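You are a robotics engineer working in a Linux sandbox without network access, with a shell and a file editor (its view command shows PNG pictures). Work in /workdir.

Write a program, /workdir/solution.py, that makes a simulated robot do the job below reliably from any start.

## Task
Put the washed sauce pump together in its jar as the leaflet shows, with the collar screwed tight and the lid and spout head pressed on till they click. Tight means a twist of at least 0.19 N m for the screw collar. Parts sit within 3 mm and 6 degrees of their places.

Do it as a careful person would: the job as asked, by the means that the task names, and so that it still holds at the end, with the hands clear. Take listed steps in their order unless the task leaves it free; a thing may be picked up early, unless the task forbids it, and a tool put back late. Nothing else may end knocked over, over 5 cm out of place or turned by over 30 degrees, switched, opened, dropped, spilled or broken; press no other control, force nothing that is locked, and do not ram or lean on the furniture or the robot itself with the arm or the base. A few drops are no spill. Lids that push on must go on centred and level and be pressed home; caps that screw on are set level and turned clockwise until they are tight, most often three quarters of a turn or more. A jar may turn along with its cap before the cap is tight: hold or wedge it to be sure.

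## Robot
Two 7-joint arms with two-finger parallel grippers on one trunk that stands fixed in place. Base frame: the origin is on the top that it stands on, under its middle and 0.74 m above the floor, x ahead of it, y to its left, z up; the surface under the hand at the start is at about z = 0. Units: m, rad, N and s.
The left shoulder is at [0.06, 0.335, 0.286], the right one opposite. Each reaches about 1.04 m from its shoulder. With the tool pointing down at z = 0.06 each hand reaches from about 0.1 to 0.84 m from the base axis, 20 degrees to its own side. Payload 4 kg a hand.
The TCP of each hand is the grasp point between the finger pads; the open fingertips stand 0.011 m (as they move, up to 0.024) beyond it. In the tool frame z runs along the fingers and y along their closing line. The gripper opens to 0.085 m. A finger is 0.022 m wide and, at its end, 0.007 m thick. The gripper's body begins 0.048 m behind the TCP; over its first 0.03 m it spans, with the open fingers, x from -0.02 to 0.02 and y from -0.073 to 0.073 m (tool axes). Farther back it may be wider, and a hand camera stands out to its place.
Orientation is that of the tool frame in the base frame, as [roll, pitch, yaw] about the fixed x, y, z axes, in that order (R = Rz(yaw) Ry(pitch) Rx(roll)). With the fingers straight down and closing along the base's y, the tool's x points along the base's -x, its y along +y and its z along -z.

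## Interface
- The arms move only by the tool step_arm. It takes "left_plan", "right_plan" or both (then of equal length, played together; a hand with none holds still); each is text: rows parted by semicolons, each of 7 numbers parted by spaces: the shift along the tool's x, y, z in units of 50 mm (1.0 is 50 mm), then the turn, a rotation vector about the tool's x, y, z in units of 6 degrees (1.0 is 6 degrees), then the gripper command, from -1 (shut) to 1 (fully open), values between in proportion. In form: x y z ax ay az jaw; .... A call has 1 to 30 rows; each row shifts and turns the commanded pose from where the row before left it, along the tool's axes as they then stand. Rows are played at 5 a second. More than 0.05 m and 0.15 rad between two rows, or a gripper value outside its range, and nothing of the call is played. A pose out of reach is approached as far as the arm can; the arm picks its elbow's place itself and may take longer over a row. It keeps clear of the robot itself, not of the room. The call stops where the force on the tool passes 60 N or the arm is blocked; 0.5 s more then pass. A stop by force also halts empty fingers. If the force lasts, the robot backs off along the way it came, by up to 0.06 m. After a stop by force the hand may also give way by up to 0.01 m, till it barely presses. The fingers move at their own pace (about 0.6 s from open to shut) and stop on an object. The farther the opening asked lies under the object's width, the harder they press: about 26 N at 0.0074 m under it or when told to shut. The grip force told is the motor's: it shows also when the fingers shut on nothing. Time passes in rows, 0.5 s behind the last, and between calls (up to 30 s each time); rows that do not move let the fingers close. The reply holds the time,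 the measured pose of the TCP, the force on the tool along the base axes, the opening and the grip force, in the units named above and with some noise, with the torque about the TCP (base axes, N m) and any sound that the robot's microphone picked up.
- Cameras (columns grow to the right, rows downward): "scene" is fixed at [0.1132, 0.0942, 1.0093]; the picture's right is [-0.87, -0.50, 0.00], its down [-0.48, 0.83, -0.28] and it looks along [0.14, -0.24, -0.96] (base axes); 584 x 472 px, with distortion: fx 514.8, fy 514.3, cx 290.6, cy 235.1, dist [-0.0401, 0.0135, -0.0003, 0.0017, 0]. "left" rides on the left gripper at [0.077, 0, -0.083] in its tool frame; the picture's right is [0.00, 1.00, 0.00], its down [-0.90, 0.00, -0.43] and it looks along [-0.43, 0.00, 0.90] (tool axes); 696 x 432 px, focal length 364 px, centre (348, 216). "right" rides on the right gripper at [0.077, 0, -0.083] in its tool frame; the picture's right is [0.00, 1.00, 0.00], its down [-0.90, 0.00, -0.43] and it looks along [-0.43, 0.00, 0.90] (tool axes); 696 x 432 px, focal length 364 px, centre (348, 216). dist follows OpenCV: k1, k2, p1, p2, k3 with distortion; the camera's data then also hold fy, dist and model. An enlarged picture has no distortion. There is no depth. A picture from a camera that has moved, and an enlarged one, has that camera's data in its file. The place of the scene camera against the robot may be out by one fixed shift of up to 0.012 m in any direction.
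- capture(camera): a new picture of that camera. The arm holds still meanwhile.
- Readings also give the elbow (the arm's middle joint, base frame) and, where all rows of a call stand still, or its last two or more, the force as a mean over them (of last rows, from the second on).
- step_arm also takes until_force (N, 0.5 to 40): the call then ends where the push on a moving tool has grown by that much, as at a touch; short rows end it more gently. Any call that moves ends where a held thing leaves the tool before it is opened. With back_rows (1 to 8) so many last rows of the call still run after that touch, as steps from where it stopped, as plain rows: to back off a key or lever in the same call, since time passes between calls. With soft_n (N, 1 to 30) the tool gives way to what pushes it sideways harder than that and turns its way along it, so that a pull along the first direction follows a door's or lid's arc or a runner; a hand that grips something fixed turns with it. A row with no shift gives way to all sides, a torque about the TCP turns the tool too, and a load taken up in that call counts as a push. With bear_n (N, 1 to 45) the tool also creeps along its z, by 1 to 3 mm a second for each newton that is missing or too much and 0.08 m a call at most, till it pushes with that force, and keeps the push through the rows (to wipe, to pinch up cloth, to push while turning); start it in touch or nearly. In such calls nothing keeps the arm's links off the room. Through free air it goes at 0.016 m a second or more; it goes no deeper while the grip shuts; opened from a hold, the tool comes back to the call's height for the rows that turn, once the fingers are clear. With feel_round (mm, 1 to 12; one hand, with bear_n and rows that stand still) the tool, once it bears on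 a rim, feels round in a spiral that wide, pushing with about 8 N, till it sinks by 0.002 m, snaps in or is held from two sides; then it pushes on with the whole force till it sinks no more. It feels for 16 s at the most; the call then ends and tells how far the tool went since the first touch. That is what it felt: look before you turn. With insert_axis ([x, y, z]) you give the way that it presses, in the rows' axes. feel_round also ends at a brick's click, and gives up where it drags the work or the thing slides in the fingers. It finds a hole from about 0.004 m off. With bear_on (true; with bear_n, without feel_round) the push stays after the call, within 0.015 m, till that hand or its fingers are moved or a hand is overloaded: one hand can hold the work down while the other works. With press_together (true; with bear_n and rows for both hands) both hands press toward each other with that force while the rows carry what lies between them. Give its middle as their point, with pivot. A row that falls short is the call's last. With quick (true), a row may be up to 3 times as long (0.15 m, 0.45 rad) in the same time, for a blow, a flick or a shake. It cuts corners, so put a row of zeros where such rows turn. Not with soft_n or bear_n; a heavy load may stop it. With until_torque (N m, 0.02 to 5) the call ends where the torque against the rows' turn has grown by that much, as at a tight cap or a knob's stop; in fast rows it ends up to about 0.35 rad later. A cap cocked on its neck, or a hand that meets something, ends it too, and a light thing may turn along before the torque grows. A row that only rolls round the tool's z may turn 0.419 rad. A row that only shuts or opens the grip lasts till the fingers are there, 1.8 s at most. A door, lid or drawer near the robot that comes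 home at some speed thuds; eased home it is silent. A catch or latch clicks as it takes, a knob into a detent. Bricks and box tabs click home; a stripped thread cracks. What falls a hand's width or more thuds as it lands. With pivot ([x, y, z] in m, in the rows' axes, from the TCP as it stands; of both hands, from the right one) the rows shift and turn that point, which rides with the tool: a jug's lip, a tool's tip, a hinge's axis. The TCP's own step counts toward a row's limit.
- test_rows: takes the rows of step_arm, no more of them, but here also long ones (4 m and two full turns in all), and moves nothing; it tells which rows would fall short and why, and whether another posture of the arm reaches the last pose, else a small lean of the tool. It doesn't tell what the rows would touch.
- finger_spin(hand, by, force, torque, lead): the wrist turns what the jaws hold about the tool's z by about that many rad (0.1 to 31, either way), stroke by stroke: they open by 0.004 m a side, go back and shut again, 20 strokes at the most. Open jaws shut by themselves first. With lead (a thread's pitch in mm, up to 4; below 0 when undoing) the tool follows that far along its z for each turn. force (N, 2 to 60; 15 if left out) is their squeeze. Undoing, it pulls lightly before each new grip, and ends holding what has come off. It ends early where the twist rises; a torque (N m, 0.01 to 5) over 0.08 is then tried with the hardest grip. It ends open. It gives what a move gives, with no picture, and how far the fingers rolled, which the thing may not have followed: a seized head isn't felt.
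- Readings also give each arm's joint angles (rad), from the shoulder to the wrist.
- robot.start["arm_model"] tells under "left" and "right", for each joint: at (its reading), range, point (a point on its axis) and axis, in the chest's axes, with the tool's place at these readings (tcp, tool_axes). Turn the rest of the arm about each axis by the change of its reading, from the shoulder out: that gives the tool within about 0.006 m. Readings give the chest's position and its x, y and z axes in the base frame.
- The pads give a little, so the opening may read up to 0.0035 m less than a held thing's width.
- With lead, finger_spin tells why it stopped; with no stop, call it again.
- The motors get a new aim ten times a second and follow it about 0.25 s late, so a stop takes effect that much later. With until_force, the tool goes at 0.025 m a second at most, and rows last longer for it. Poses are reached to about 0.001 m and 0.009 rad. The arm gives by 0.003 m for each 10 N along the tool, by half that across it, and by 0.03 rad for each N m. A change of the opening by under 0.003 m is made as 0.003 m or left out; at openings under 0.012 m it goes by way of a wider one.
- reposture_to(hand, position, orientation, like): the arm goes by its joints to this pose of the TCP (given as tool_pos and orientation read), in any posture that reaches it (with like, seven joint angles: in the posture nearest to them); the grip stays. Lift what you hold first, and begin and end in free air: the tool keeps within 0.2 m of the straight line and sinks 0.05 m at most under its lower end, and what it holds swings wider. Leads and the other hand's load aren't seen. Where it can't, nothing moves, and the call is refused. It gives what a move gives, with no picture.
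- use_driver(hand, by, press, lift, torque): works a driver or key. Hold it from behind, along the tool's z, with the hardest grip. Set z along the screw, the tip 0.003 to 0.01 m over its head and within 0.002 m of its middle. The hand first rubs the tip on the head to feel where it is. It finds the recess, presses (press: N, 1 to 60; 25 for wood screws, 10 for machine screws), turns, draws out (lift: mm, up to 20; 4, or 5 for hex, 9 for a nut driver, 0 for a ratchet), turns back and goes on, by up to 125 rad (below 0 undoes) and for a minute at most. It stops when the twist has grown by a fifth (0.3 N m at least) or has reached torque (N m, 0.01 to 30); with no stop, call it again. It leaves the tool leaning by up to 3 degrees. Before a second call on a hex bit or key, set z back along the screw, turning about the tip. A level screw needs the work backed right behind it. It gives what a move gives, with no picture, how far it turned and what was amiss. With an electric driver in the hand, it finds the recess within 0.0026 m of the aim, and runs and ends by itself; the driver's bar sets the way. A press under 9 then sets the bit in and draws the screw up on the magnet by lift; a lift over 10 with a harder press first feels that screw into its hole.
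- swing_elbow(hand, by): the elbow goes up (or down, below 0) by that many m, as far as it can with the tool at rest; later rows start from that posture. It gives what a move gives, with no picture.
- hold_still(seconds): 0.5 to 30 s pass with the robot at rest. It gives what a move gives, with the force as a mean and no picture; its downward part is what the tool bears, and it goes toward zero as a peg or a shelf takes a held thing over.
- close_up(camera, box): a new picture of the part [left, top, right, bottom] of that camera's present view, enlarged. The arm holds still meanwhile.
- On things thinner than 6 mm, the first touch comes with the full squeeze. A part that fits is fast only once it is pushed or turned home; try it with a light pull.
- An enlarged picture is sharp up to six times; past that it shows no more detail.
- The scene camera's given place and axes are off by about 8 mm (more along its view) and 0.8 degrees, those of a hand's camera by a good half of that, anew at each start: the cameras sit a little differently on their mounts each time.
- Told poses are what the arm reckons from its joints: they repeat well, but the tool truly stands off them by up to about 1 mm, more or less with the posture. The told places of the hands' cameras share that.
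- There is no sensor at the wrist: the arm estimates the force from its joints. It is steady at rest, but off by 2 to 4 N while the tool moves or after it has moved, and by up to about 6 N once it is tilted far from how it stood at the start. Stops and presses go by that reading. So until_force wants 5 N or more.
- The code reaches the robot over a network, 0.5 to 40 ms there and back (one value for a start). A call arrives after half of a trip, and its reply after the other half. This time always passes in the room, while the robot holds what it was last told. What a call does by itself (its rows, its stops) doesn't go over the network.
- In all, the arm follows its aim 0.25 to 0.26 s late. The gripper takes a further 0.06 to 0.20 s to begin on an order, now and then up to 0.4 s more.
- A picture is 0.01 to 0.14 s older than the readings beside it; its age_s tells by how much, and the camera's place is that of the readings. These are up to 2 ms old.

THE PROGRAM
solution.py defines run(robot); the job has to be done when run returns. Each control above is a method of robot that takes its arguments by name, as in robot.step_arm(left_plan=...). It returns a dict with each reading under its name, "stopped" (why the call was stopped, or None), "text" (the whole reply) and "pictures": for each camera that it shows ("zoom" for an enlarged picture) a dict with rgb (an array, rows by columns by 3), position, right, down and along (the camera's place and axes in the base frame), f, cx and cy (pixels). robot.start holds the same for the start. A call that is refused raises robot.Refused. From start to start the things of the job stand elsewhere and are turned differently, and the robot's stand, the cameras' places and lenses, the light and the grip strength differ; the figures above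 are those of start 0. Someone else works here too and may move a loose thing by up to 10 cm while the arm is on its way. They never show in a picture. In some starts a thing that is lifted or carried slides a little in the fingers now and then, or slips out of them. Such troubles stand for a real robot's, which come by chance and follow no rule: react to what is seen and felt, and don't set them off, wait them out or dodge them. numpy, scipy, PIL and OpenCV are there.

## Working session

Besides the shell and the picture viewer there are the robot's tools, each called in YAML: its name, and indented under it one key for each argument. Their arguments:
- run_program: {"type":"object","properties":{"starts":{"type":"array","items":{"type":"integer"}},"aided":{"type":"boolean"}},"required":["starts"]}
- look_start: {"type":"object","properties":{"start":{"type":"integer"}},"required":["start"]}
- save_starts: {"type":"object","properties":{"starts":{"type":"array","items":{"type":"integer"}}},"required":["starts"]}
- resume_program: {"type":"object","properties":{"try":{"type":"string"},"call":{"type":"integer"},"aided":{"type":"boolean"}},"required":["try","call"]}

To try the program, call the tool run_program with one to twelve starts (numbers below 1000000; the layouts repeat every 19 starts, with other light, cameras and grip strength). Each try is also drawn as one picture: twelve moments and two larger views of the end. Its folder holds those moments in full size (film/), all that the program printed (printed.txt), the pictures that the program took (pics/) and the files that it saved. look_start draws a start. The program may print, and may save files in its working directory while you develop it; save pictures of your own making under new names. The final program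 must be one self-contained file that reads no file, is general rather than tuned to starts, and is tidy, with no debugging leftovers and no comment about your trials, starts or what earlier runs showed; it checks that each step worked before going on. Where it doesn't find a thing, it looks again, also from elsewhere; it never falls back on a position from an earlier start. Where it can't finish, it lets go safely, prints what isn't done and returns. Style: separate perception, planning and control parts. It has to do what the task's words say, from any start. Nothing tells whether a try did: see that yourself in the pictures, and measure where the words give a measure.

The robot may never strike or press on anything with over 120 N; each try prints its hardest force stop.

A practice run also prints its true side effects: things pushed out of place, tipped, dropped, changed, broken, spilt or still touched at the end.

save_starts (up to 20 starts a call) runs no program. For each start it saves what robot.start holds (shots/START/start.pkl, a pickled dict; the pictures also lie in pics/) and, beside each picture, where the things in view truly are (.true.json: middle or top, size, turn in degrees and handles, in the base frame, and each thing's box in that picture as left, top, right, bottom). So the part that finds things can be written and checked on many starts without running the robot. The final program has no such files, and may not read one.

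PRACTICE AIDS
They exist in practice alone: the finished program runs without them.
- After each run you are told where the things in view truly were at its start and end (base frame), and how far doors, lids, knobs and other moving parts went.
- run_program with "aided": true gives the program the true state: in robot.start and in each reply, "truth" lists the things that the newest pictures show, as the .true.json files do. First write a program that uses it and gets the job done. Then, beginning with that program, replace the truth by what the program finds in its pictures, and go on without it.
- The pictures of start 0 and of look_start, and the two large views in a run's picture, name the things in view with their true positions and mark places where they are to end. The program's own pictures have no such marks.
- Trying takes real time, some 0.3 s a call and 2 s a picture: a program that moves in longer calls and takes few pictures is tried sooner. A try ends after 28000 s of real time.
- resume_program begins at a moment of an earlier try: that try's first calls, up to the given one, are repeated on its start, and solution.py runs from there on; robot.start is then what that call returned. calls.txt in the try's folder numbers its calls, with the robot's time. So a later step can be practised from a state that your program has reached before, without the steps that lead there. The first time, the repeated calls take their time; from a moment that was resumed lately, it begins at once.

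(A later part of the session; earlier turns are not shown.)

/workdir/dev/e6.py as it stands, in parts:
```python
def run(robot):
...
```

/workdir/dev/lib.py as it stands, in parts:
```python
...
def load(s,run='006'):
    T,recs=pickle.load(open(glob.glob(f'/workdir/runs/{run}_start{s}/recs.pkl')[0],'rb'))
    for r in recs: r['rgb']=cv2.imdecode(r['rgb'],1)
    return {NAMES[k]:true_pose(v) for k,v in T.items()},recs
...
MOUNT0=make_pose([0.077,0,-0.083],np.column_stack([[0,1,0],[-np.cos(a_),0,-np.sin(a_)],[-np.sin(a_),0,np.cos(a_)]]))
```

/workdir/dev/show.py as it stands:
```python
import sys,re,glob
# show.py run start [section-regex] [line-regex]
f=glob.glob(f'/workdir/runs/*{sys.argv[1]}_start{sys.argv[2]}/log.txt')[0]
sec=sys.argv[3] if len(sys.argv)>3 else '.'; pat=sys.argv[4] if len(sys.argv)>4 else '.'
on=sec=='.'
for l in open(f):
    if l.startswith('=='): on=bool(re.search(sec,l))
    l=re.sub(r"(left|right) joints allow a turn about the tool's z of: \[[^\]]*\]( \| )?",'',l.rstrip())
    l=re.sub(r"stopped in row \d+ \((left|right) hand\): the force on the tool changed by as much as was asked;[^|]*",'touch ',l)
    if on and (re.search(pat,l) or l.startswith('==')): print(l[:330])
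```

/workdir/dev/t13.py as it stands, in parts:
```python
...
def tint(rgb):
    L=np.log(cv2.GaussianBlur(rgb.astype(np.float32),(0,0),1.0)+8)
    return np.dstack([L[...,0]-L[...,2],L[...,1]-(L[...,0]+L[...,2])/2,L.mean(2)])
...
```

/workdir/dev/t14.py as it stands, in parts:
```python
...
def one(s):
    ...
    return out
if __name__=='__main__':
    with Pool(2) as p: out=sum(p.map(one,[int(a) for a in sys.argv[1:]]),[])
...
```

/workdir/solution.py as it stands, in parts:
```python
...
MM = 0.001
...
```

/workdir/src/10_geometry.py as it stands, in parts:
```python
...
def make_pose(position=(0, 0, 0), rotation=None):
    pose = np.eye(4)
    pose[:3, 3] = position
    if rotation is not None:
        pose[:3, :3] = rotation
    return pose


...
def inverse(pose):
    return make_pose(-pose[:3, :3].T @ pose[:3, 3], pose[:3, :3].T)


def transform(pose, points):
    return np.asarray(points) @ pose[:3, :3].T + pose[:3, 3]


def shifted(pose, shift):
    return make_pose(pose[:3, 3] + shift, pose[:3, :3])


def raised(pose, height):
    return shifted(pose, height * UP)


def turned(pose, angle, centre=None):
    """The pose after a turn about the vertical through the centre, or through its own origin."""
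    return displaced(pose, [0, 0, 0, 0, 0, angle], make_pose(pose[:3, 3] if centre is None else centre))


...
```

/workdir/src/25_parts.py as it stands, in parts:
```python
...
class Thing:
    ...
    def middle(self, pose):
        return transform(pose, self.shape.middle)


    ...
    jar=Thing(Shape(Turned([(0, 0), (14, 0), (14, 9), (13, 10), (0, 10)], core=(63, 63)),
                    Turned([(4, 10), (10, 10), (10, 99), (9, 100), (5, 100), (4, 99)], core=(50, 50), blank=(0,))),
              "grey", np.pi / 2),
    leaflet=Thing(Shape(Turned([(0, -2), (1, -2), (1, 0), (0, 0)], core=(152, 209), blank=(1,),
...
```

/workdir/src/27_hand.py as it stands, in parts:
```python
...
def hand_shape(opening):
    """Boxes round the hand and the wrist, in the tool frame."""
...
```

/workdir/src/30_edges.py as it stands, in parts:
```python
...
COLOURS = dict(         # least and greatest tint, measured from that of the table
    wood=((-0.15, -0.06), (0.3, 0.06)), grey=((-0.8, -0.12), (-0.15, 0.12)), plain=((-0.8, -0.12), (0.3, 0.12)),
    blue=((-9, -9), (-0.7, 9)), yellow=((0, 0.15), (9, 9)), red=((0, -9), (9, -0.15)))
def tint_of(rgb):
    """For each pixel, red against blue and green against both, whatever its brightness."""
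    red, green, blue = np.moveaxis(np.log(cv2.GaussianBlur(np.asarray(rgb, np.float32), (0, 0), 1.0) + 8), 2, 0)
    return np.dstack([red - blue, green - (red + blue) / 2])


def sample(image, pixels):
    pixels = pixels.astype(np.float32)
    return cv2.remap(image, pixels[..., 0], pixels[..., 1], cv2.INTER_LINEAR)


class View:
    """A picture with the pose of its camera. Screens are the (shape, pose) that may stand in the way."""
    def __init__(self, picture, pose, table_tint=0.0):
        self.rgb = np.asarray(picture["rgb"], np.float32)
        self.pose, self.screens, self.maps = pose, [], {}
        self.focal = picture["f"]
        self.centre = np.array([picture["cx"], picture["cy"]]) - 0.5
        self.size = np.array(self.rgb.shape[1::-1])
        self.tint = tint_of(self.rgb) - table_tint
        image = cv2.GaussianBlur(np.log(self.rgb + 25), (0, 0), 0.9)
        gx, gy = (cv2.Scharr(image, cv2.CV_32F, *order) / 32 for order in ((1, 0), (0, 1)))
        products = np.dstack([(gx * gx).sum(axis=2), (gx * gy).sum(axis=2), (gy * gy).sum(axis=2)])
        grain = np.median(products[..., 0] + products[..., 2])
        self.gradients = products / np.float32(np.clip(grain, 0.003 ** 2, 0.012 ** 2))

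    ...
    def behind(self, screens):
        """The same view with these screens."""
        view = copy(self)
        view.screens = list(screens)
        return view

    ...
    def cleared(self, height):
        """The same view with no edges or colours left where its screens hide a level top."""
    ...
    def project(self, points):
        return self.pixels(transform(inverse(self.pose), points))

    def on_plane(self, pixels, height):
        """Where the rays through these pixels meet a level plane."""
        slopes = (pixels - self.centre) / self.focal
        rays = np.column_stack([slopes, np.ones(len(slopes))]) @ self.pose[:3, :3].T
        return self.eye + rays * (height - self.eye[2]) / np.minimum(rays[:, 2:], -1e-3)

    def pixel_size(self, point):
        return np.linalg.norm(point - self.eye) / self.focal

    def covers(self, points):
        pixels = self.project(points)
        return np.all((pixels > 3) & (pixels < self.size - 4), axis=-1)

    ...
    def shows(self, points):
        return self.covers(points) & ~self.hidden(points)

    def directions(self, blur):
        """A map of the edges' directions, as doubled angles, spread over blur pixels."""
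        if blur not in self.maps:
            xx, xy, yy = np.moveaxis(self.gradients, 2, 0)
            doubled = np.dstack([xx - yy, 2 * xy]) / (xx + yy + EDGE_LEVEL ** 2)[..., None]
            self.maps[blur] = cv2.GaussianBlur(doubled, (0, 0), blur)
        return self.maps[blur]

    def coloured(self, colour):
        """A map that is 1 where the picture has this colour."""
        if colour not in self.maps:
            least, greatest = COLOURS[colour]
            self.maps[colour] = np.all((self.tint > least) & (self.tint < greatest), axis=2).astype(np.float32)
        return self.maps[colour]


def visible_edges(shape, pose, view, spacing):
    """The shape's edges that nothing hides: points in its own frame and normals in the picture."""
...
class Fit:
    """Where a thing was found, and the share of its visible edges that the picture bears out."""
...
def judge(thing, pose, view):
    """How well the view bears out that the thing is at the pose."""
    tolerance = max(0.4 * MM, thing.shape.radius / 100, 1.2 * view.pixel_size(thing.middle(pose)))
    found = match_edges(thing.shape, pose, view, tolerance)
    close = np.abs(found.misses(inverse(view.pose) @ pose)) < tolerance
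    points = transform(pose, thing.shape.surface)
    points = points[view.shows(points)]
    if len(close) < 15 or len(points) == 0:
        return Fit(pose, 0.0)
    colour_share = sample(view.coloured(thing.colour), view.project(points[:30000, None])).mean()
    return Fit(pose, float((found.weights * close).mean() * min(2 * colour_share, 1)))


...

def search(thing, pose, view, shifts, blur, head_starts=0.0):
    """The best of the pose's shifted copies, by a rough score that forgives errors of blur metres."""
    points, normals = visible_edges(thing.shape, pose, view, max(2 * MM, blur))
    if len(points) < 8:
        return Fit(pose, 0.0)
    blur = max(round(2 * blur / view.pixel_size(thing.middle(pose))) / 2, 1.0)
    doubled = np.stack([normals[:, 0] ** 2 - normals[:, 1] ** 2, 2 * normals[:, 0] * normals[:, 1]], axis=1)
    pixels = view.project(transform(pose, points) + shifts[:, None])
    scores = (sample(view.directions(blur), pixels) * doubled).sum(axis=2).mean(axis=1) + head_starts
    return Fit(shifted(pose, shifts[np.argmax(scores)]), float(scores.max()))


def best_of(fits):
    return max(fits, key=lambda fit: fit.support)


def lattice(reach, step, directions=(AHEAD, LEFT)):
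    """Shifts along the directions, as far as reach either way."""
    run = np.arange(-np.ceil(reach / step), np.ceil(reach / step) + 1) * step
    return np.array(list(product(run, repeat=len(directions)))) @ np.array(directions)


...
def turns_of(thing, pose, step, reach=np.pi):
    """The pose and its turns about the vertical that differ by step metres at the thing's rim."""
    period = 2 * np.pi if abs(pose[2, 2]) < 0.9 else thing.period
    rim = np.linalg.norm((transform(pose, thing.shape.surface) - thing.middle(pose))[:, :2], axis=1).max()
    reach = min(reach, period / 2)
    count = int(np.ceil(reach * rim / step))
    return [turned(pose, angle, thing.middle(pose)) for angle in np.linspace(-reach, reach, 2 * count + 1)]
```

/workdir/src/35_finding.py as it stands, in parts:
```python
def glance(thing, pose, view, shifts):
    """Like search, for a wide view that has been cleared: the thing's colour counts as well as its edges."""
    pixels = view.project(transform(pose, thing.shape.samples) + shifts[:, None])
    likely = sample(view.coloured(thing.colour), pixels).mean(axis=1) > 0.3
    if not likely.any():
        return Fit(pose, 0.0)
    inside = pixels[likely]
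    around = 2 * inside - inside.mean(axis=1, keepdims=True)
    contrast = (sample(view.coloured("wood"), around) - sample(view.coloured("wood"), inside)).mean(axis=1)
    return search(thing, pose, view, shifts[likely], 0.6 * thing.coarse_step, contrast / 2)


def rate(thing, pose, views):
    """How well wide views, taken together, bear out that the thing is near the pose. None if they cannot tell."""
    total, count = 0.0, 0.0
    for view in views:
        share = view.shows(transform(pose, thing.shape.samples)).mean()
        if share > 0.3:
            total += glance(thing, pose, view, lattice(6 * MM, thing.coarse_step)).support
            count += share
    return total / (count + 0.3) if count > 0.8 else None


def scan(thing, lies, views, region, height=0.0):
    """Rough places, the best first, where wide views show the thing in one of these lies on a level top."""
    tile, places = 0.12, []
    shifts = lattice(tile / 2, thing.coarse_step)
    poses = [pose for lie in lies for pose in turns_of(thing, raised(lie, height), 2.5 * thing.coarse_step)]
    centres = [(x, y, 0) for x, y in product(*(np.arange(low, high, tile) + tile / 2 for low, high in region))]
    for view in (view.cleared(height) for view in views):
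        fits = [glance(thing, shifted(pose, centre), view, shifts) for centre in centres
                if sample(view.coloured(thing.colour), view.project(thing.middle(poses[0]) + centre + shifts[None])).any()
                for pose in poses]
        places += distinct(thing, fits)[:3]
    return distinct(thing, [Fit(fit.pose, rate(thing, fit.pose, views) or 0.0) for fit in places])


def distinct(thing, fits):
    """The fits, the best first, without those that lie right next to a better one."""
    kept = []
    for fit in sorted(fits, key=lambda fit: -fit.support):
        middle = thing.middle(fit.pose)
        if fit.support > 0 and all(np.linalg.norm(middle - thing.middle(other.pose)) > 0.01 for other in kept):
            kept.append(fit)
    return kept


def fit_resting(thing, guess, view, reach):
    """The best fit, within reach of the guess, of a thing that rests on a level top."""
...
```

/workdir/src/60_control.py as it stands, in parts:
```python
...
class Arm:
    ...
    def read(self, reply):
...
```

```bash
cd /workdir && python3 - <<'E'
p='src/30_edges.py'; s=open(p).read()
s=s.replace("    wood=((-0.15, -0.06), (0.3, 0.06)), grey=","    grey=")
s=s.replace('''        """A map that is 1 where the picture has this colour."""
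        if colour not in self.maps:
            least, greatest = COLOURS[colour]
            self.maps[colour] = np.all((self.tint > least) & (self.tint < greatest), axis=2).astype(np.float32)
''','''        """A map that is 1 where the picture has this colour, -1 where it has another, and 0 where it is cleared."""
        if colour not in self.maps:
            least, greatest = COLOURS[colour]
            within = np.all((self.tint > least) & (self.tint < greatest), axis=2)
            self.maps[colour] = np.where(np.isnan(self.tint[..., 0]), 0, 2 * within - 1).astype(np.float32)
''')
s=s.replace("colour_share = sample(view.coloured(thing.colour), view.project(points[:30000, None])).mean()","colour_share = (sample(view.coloured(thing.colour), view.project(points[:, None])) > 0).mean()")
open(p,'w').write(s)
p='src/35_finding.py'; s=open(p).read()
a=s.index('def distinct')
s='''def glance(thing, pose, view, shifts):
    """Like search, for a wide view, where it also counts that the thing stands out by its colour."""
    pixels, coloured = view.project(transform(pose, thing.shape.samples) + shifts[:, None]), view.coloured(thing.colour)
    likely = (sample(coloured, pixels) > 0).mean(axis=1) > 0.35
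    if not likely.any():
        return Fit(pose, 0.0)
    inside = pixels[likely]
    around = 2 * inside - inside.mean(axis=1, keepdims=True)
    contrast = (sample(coloured, around) < 0).mean(axis=1) - (sample(coloured, inside) < 0).mean(axis=1)
    return search(thing, pose, view, shifts[likely], 0.6 * thing.coarse_step, contrast / 2)


def rate(thing, pose, views):
    """How well wide views, taken together, bear out that the thing is near the pose. None if they cannot tell."""
    total, count, fits = 0.0, 0.0, []
    for view in views:
        share = view.shows(transform(pose, thing.shape.samples)).mean()
        if share > 0.4:
            fit = fit_resting(thing, pose, view, 8 * MM)
            total += share * (fit.support + glance(thing, fit.pose, view, np.zeros((1, 3))).support) / 2
            count += share
            fits.append(Fit(fit.pose, fit.support * share))
    return Fit(best_of(fits).pose, total / (count + 0.3)) if count > 0.8 else None


def scan(thing, lies, views, region, height=0.0):
    """The places, the best first, where wide views show the thing in one of these lies on a level top."""
    tile, places = 0.12, []
    shifts = lattice(tile / 2, thing.coarse_step)
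    poses = [pose for lie in lies for pose in turns_of(thing, raised(lie, height), 2.5 * thing.coarse_step)]
    centres = [(x, y, 0) for x, y in product(*(np.arange(low, high, tile) + tile / 2 for low, high in region))]
    for view in (view.cleared(height) for view in views):
        for centre in centres:
            pixels = view.project(thing.middle(poses[0]) + centre + shifts[None])
            if sample(view.coloured(thing.colour), pixels).max() > 0:
                places += [glance(thing, shifted(pose, centre), view, shifts) for pose in poses]
    return distinct(thing, filter(None, (rate(thing, fit.pose, views) for fit in distinct(thing, places)[:6])))


'''+s[a:]
open(p,'w').write(s)
E
sed -i "s/if __name__=='__main__':/if __name__=='__main__':\n    cv2.setNumThreads(1)/" dev/t14.py
export OMP_NUM_THREADS=1; time python3 dev/t14.py 12 19 20 21 22 23 24 25 26 27 28 29
```

```text
Still running in the background as job /tmp/bash_jobs.1000/e367d79b2c97 (pid 3260).
```

```bash
cd /workdir && cat /tmp/bash_jobs.1000/e367d79b2c97/stdout; python3 dev/show.py 010 1 | head -20; python3 dev/show.py 009 1 collar | tail -22
```

```text
jar      ranks [0, 0, 0, 0, 0, 0, 0, 0, 0, 0, 0, 0] true 0.64 0.65 0.70 false 0.00 0.22 0.23 err 3.38 9.77 | t 24.18 25.68
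leaflet  ranks [0, 0, -1, 0, 0, 0, -1, 0, 0, -1, 0, 0] true 0.00 0.00 0.47 false 0.07 0.21 0.30 err 6.65 165.66 | t 7.22 9.38
lid      ranks [0, 0, 0, 0, 0, 0, 0, 0, 0, 0, 0, 0] true 0.60 0.63 0.66 false 0.11 0.33 0.45 err 5.68 9.34 | t 11.35 15.08
spout    ranks [0, 0, 0, 0, 0, 0, 0, 0, 0, 0, 0, 0] true 0.62 0.63 0.66 false 0.48 0.50 0.51 err 3.90 10.78 | t 4.43 6.07
bush     ranks [0, 0, 0, 0, 0, 0, 0, 0, 0, 0, 0, 0] true 0.78 0.79 0.87 false 0.00 0.00 0.00 err 4.35 9.00 | t 1.20 2.18
ring     ranks [0, 0, 0, 0, 0, 0, 0, 0, 0, 0, 0, 0] true 0.30 0.60 0.86 false 0.00 0.00 0.00 err 6.09 11.76 | t 1.02 1.65
collar   ranks [0, 0, 0, 0, 0, 0, 0, 0, 0, 0, 0, 0] true 0.71 0.72 0.79 false 0.28 0.30 0.35 err 6.77 9.45 | t 2.73 3.63
barrel   ranks [0, 0, 0, 0, 0, 0, 0, 0, 0, 0, 0, 0] true 0.66 0.67 0.69 false 0.12 0.19 0.25 err 7.34 12.92 | t 2.59 3.00
rest     ranks [0, 0, 0, 0, 0, 0, 0, 0, 0, 0, 0, 0] true 0.54 0.56 0.59 false 0.18 0.30 0.31 err 5.18 10.79 | t 20.22 21.89
spring   ranks [0, 0, 0, 0, 0, 0, 0, 0, 0, 0, 0, 0] true 0.19 0.29 0.36 false 0.19 0.24 0.25 err 6.31 10.50 | t 12.64 17.49
plunger  ranks [0, 0, 0, 0, 0, 0, 0, 0, 0, 0, 0, 0] true 0.34 0.39 0.42 false 0.16 0.23 0.32 err 4.45 10.60 | t 3.10 3.37
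ball     ranks [0, 0, 0, 0, 0, 0, 0, 0, 0, 0, 0, 0] true 0.39 0.43 0.47 false 0.25 0.30 0.30 err 6.87 14.10 | t 4.01 4.23
  141 step l t235.4 p 277.8 44.9 186.6 F 0.4 0.8 -1.2 Tz 0.000 w 76.0 g 0  collar:277 47 141 y105 t0 jar:277 47 50 y80 t0  
  142 step l t236.5 p 277.1 44.6 256.8 F 2.1 -1.1 -0.4 Tz 0.100 w 76.0 g 0  collar:277 47 141 y105 t0 jar:277 47 50 y80 t0  
  143 repo l t241.1 p 276.7 46.8 254.6 F 0.6 1.4 -0.8 Tz 0.110 w 76.0 g 0  collar:277 47 141 y105 t0 jar:277 47 50 y80 t0
  144 step l t245.6 p 276.8 46.8 154.4 F 1.3 0.6 0.6 Tz -0.050 w 76.0 g 0 {'until_force': 10} collar:277 47 141 y105 t0 jar:277 47 50 y80 t0  
  145 fing l t310.9 p 276.9 47.3 146.6 F 0.0 1.3 0.5 Tz 0.020 w 71.6 g 0 {'by': 20, 'force': 20, 'torque': 0.25, 'lead': 3} collar:277 47 133 y155 t0 jar:277 47 50 y80 t0  fingers rolled: 17.977 | strokes: 6
  146 fing l t333.3 p 277.1 47.3 147.3 F 1.9 0.2 -1.2 Tz 0.170 w 71.6 g 0 {'by': 20, 'force': 20, 'torque': 0.25, 'lead': 3} collar:277 47 132 y113 t0 jar:277 47 50 y80 t0 STOP the twist at the wrist rose to the torque asked for fingers rolled: 0.541 | strokes: 2 | stopped: the twist at the wrist rose to the torque asked for
  147 step l t334.6 p 277.2 47.5 147.0 F 0.5 -0.3 -1.2 Tz 0.010 w 71.6 g 0  collar:277 47 132 y113 t0 jar:277 47 50 y80 t0  
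  148 step l t335.4 p 277.3 47.5 147.2 F 0.4 -0.4 -1.8 Tz -0.080 w 71.6 g 0  collar:277 47 132 y113 t0 jar:277 47 50 y80 t0  
  149 hold l t336.9 p 277.3 47.5 147.3 F 0.6 0.0 -1.5 Tz -0.080 w 71.6 g 0  collar:277 47 132 y113 t0 jar:277 47 50 y80 t0
  150 step l t338.6 p 277.1 47.3 147.5 F 0.8 -0.3 -1.3 Tz -0.070 w 58.0 g 40  collar:277 47 132 y113 t0 jar:277 47 50 y80 t0  
  151 hold l t340.2 p 277.1 47.3 147.5 F 1.1 -0.2 -1.0 Tz -0.070 w 58.0 g 40  collar:277 47 132 y113 t0 jar:277 47 50 y80 t0
  152 step l t341.5 p 277.1 47.3 147.5 F 0.4 -0.9 -1.3 Tz 0.300 w 58.0 g 39  collar:277 47 132 y113 t0 jar:277 47 50 y80 t0  
  153 step l t342.9 p 277.1 47.3 147.5 F 0.5 -0.3 -1.0 Tz 0.310 w 58.0 g 39  collar:277 47 132 y112 t0 jar:277 47 50 y80 t0  
  154 step l t344.2 p 277.1 47.3 147.5 F 0.7 -0.3 -0.8 Tz 0.380 w 58.0 g 40  collar:277 47 132 y111 t0 jar:277 47 50 y80 t0  
  155 step l t345.6 p 277.1 47.3 147.5 F 0.8 -0.4 -1.1 Tz 0.470 w 58.0 g 40  collar:277 47 132 y110 t0 jar:277 47 50 y80 t0  
  156 step l t346.9 p 277.1 47.3 147.5 F 0.3 -0.3 -1.1 Tz 0.390 w 58.0 g 39  collar:277 47 132 y109 t0 jar:277 47 50 y80 t0  
  157 step l t348.2 p 277.1 47.3 147.5 F -0.1 0.3 -1.1 Tz 0.460 w 58.0 g 40  collar:277 47 132 y108 t0 jar:277 47 50 y80 t0  
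  158 step l t349.6 p 277.1 47.3 147.5 F 0.5 -0.5 -0.9 Tz 0.280 w 58.0 g 40  collar:277 47 132 y107 t0 jar:277 47 50 y80 t0  
  159 step l t350.9 p 277.1 47.3 147.5 F 1.2 -0.2 -1.4 Tz 0.280 w 58.0 g 40  collar:277 47 132 y107 t0 jar:277 47 50 y80 t0  
  161 step l t352.7 p 277.1 47.3 147.4 F 1.5 0.1 -1.4 Tz -0.090 w 76.9 g 0  collar:277 47 132 y107 t0 jar:277 47 50 y80 t0  
  162 step l t353.7 p 276.9 47.5 198.3 F 0.9 1.1 -1.1 Tz 0.010 w 76.9 g 0  collar:277 47 132 y107 t0 jar:277 47 50 y80 t0  
  163 step l t355.2 p 275.7 47.7 320.3 F 0.5 -2.8 -1.6 Tz 0.000 w 76.9 g 0  collar:277 47 132 y107 t0 jar:277 47 50 y80 t0  
```

```bash
cd /workdir && python3 - <<'E'
p='src/30_edges.py'; s=open(p).read()
a=s.index('def search('); b=s.index('def best_of')
s=s[:a]+'''def edge_scores(thing, pose, view, shifts, blur):
    """For each shifted copy of the pose, a rough score of its edges that forgives errors of blur metres."""
    points, normals = visible_edges(thing.shape, pose, view, max(2.5 * MM, blur))
    if len(points) < 8:
        return np.zeros(len(shifts))
    blur = max(round(2 * blur / view.pixel_size(thing.middle(pose))) / 2, 1.0)
    doubled = np.stack([normals[:, 0] ** 2 - normals[:, 1] ** 2, 2 * normals[:, 0] * normals[:, 1]], axis=1)
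    found = sample(view.directions(blur), view.project_shifted(transform(pose, points), shifts))
    return found.reshape(len(shifts), -1) @ doubled.ravel() / len(points)


def search(thing, pose, view, shifts, blur):
    scores = edge_scores(thing, pose, view, shifts, blur)
    return Fit(shifted(pose, shifts[np.argmax(scores)]), float(scores.max()))


'''+s[b:]
s=s.replace('''    def on_plane(self''','''    def project_shifted(self, points, shifts):
        """The pixels of the points, one row for each shift."""
        local = transform(inverse(self.pose), points).astype(np.float32)
        moves = (shifts @ self.pose[:3, :3]).astype(np.float32)
        scale = self.focal / np.maximum(local[:, 2] + moves[:, 2:], 1e-3)
        return cv2.merge([(local[:, i] + moves[:, i, None]) * scale + float(self.centre[i]) for i in (0, 1)])

    def on_plane(self''')
s=s.replace('''    pixels = pixels.astype(np.float32)
    return cv2.remap(image, pixels[..., 0], pixels[..., 1], cv2.INTER_LINEAR)''','''    return cv2.remap(image, np.asarray(pixels, np.float32), None, cv2.INTER_LINEAR)''')
s=s.replace('self.focal = picture["f"]','self.focal = float(picture["f"])')
s=s.replace('''    return [turned(pose, angle, thing.middle(pose)) for angle in np.linspace(-reach, reach, 2 * count + 1)]''','''    angles = np.linspace(-reach, reach, 2 * count + 1)[int(0 < period == 2 * reach):]
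    return [turned(pose, angle, thing.middle(pose)) for angle in angles]''')
open(p,'w').write(s)
p='src/35_finding.py'; s=open(p).read()
a=s.index('def distinct')
s='''def glance(thing, pose, views, shifts):
    """Like search, over several wide views, where it also counts that the thing stands out by its colour."""
    totals, counts = np.zeros((2, len(shifts)))
    for view in views:
        pixels = view.project_shifted(transform(pose, thing.shape.samples), shifts)
        inside = sample(view.coloured(thing.colour), pixels)
        shares = (inside != 0).mean(axis=1)
        counts += shares
        likely = (inside > 0).mean(axis=1) > 0.1 + 0.25 * shares
        if likely.any():
            around = sample(view.coloured(thing.colour), 2 * pixels[likely] - pixels[likely].mean(axis=1)[:, None])
            totals[likely] += ((around < 0).mean(axis=1) - (inside[likely] < 0).mean(axis=1)) / 2 * shares[likely]
            totals[likely] += edge_scores(thing, pose, view, shifts[likely], 0.6 * thing.coarse_step)
    scores = totals / (counts + 0.5)
    return Fit(shifted(pose, shifts[np.argmax(scores)]), float(scores.max()))


def rate(thing, pose, views):
    """How well wide views, taken together, bear out that the thing is near the pose. None if they cannot tell."""
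    shares = np.array([view.shows(transform(pose, thing.shape.samples)).mean() for view in views])
    clearest = [i for i in np.argsort(-shares)[:3] if shares[i] > 0.4]
    if shares[clearest].sum() < 0.75:
        return None
    fits = [fit_resting(thing, pose, views[i], 8 * MM) for i in clearest]
    looks = [glance(thing, fit.pose, [views[i]], np.zeros((1, 3))).support for i, fit in zip(clearest, fits)]
    return Fit(best_of(fits).pose, float(np.mean([fit.support for fit in fits]) + np.mean(looks)) / 2)


def scan(thing, lies, views, region, height=0.0):
    """The places, the best first, where wide views show the thing in one of these lies on a level top."""
    tile, places, cleared = 0.12, [], [view.cleared(height) for view in views]
    shifts = lattice(tile / 2, thing.coarse_step)
    poses = [pose for lie in lies for pose in turns_of(thing, raised(lie, height), 2.5 * thing.coarse_step)]
    for x, y in product(*(np.arange(low, high, tile) + tile / 2 for low, high in region)):
        points = thing.middle(poses[0]) + (x, y, 0) + shifts
        near = [view for view in cleared if view.covers(points).any()]
        if any(sample(view.coloured(thing.colour), view.project(points[None])).max() > 0 for view in near):
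            places += [glance(thing, shifted(pose, (x, y, 0)), near, shifts) for pose in poses]
    return distinct(thing, filter(None, (rate(thing, fit.pose, views) for fit in distinct(thing, places)[:4])))


'''+s[a:]
open(p,'w').write(s)
p='src/25_parts.py'; s=open(p).read()
s=s.replace('''core=(50, 50), blank=(0,))),
              "grey"''','''core=(50, 50), blank=(0,)),
                    grain=4 * MM),
              "grey"''')
open(p,'w').write(s)
E
export OMP_NUM_THREADS=1; cat > dev/prof.py <<'E'
import cProfile,pstats,t14
cProfile.run('t14.one(20)','/tmp/p'); pstats.Stats('/tmp/p').sort_stats('tottime').print_stats(12)
E
python3 dev/prof.py | tail -20 | cut -c1-130; time python3 dev/t14.py 12 19 20 21 22 23 24 25 26 27 28 29
```

```text
         20742852 function calls (20732731 primitive calls) in 43.475 seconds

   Ordered by: internal time
   List reduced from 440 to 12 due to restriction <12>

   ncalls  tottime  percall  cumtime  percall filename:lineno(function)
   524425    8.972    0.000    8.972    0.000 {method 'reduce' of 'numpy.ufunc' objects}
    29837    3.946    0.000    3.946    0.000 {remap}
    35067    2.801    0.000   13.709    0.000 all:175(hides)
    33968    2.570    0.000    4.912    0.000 all:169(contains)
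   600739    2.003    0.000    2.058    0.000 all:58(transform)
    52787    1.811    0.000    7.293    0.000 all:138(entry)
    34059    1.806    0.000    5.558    0.000 all:184(loop)
    19952    1.694    0.000    2.262    0.000 all:479(project_shifted)
     2865    0.928    0.000   21.325    0.007 all:651(glance)
     1099    0.563    0.001    0.702    0.001 all:253(contains)


jar      ranks [0, 0, 0, 0, 0, 0, 0, 0, 0, 0, 0, 0] true 0.57 0.59 0.63 false 0.00 0.20 0.24 err 6.23 9.83 | t 6.05 6.60
leaflet  ranks [0, 0, 0, 2, 0, 0, 0, 0, 0, 0, 0, 0] true 0.31 0.35 0.61 false 0.00 0.00 0.06 err 4.63 116.57 | t 6.05 6.98
lid      ranks [0, 0, 0, 0, 0, 0, 0, 0, 0, 0, 0, 0] true 0.54 0.58 0.60 false 0.00 0.19 0.50 err 5.68 9.34 | t 4.96 5.89
spout    ranks [0, 0, 0, 0, 0, 0, 0, 0, 0, 0, 0, 0] true 0.57 0.57 0.58 false 0.40 0.45 0.48 err 3.97 12.52 | t 2.24 2.72
bush     ranks [0, 0, 0, 0, 0, 0, 0, 0, 0, 0, 0, 0] true 0.59 0.74 0.74 false 0.00 0.00 0.00 err 6.36 11.85 | t 0.93 1.17
ring     ranks [0, 0, 0, 0, 0, 0, 0, 0, 0, 0, 0, 0] true 0.27 0.43 0.72 false 0.00 0.00 0.00 err 7.74 12.85 | t 0.73 1.06
collar   ranks [0, 0, 0, 0, 0, 0, 0, 0, 0, 0, 0, 0] true 0.56 0.69 0.70 false 0.24 0.28 0.28 err 7.67 9.44 | t 1.61 1.69
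barrel   ranks [0, 0, 0, 0, 0, 0, 0, 0, 0, 0, 0, 0] true 0.58 0.60 0.64 false 0.14 0.17 0.17 err 7.32 12.93 | t 1.39 1.66
rest     ranks [0, 0, 0, 0, 0, 0, 0, 0, 0, 0, 0, 0] true 0.53 0.54 0.55 false 0.13 0.27 0.27 err 5.56 10.79 | t 5.35 5.71
spring   ranks [0, 0, 0, 0, 0, -1, 0, 0, 0, 0, 0, 1] true 0.00 0.24 0.28 false 0.19 0.25 0.26 err 7.39 672.01 | t 4.14 4.41
plunger  ranks [0, 0, 0, 0, 0, 0, 0, 0, 0, 0, 0, 0] true 0.36 0.39 0.40 false 0.19 0.30 0.33 err 5.31 13.43 | t 1.76 1.91
ball     ranks [0, 0, 0, 0, 0, 0, 0, -1, 0, 0, 0, 0] true 0.00 0.34 0.41 false 0.26 0.30 0.30 err 7.81 133.81 | t 1.76 1.92
real	3m44.194s
user	7m20.427s
sys	0m1.084s
```

```bash
cd /workdir && python3 - <<'E'
import sys; sys.path.insert(0,'dev')
from lib import *
ims=[]
for s in [12]+list(range(19,30)):
    T,recs=load(s); J=T['jar']; best=None
    for r in recs:
        if r['kind']=='scene': continue
        tp=make_pose(r['tp'],r['tR']); 
        eye=transform(inverse(J),(tp@MOUNT0)[:3,3]); f=(-eye[1]-.06)/np.linalg.norm(eye-[0,-.06,.05])
        v=View(r,tp@MOUNT0).behind([(hand_shape(.085),tp)])
        c=transform(J,[[x,-.06,z] for x in(-.05,0,.05) for z in (.02,.09)])
        if v.shows(c).all() and (best is None or f>best[0]): best=(f,v)
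    if best is None: continue
    f,v=best; X,Z=np.meshgrid(np.arange(-60,60,.5)*MM,np.arange(100,10,-.5)*MM)
    im=sample(v.rgb,v.project(transform(J,np.dstack([X,X*0-.06,Z]))))
    t=tint_of(im); t=t-np.median(t.reshape(-1,2),0)
    im=np.clip(im*1.5,0,255).astype(np.uint8)[...,::-1].copy(); cv2.putText(im,f'{s} {f:.2f}',(3,12),0,.45,(0,255,255))
    g=np.clip(128+t[...,1]*500,0,255).astype(np.uint8)
    ims.append(np.vstack([im,cv2.cvtColor(g,cv2.COLOR_GRAY2BGR)]))
cv2.imwrite('v/a.png',tile(ims,6))
E
```

```text
(no output)
```

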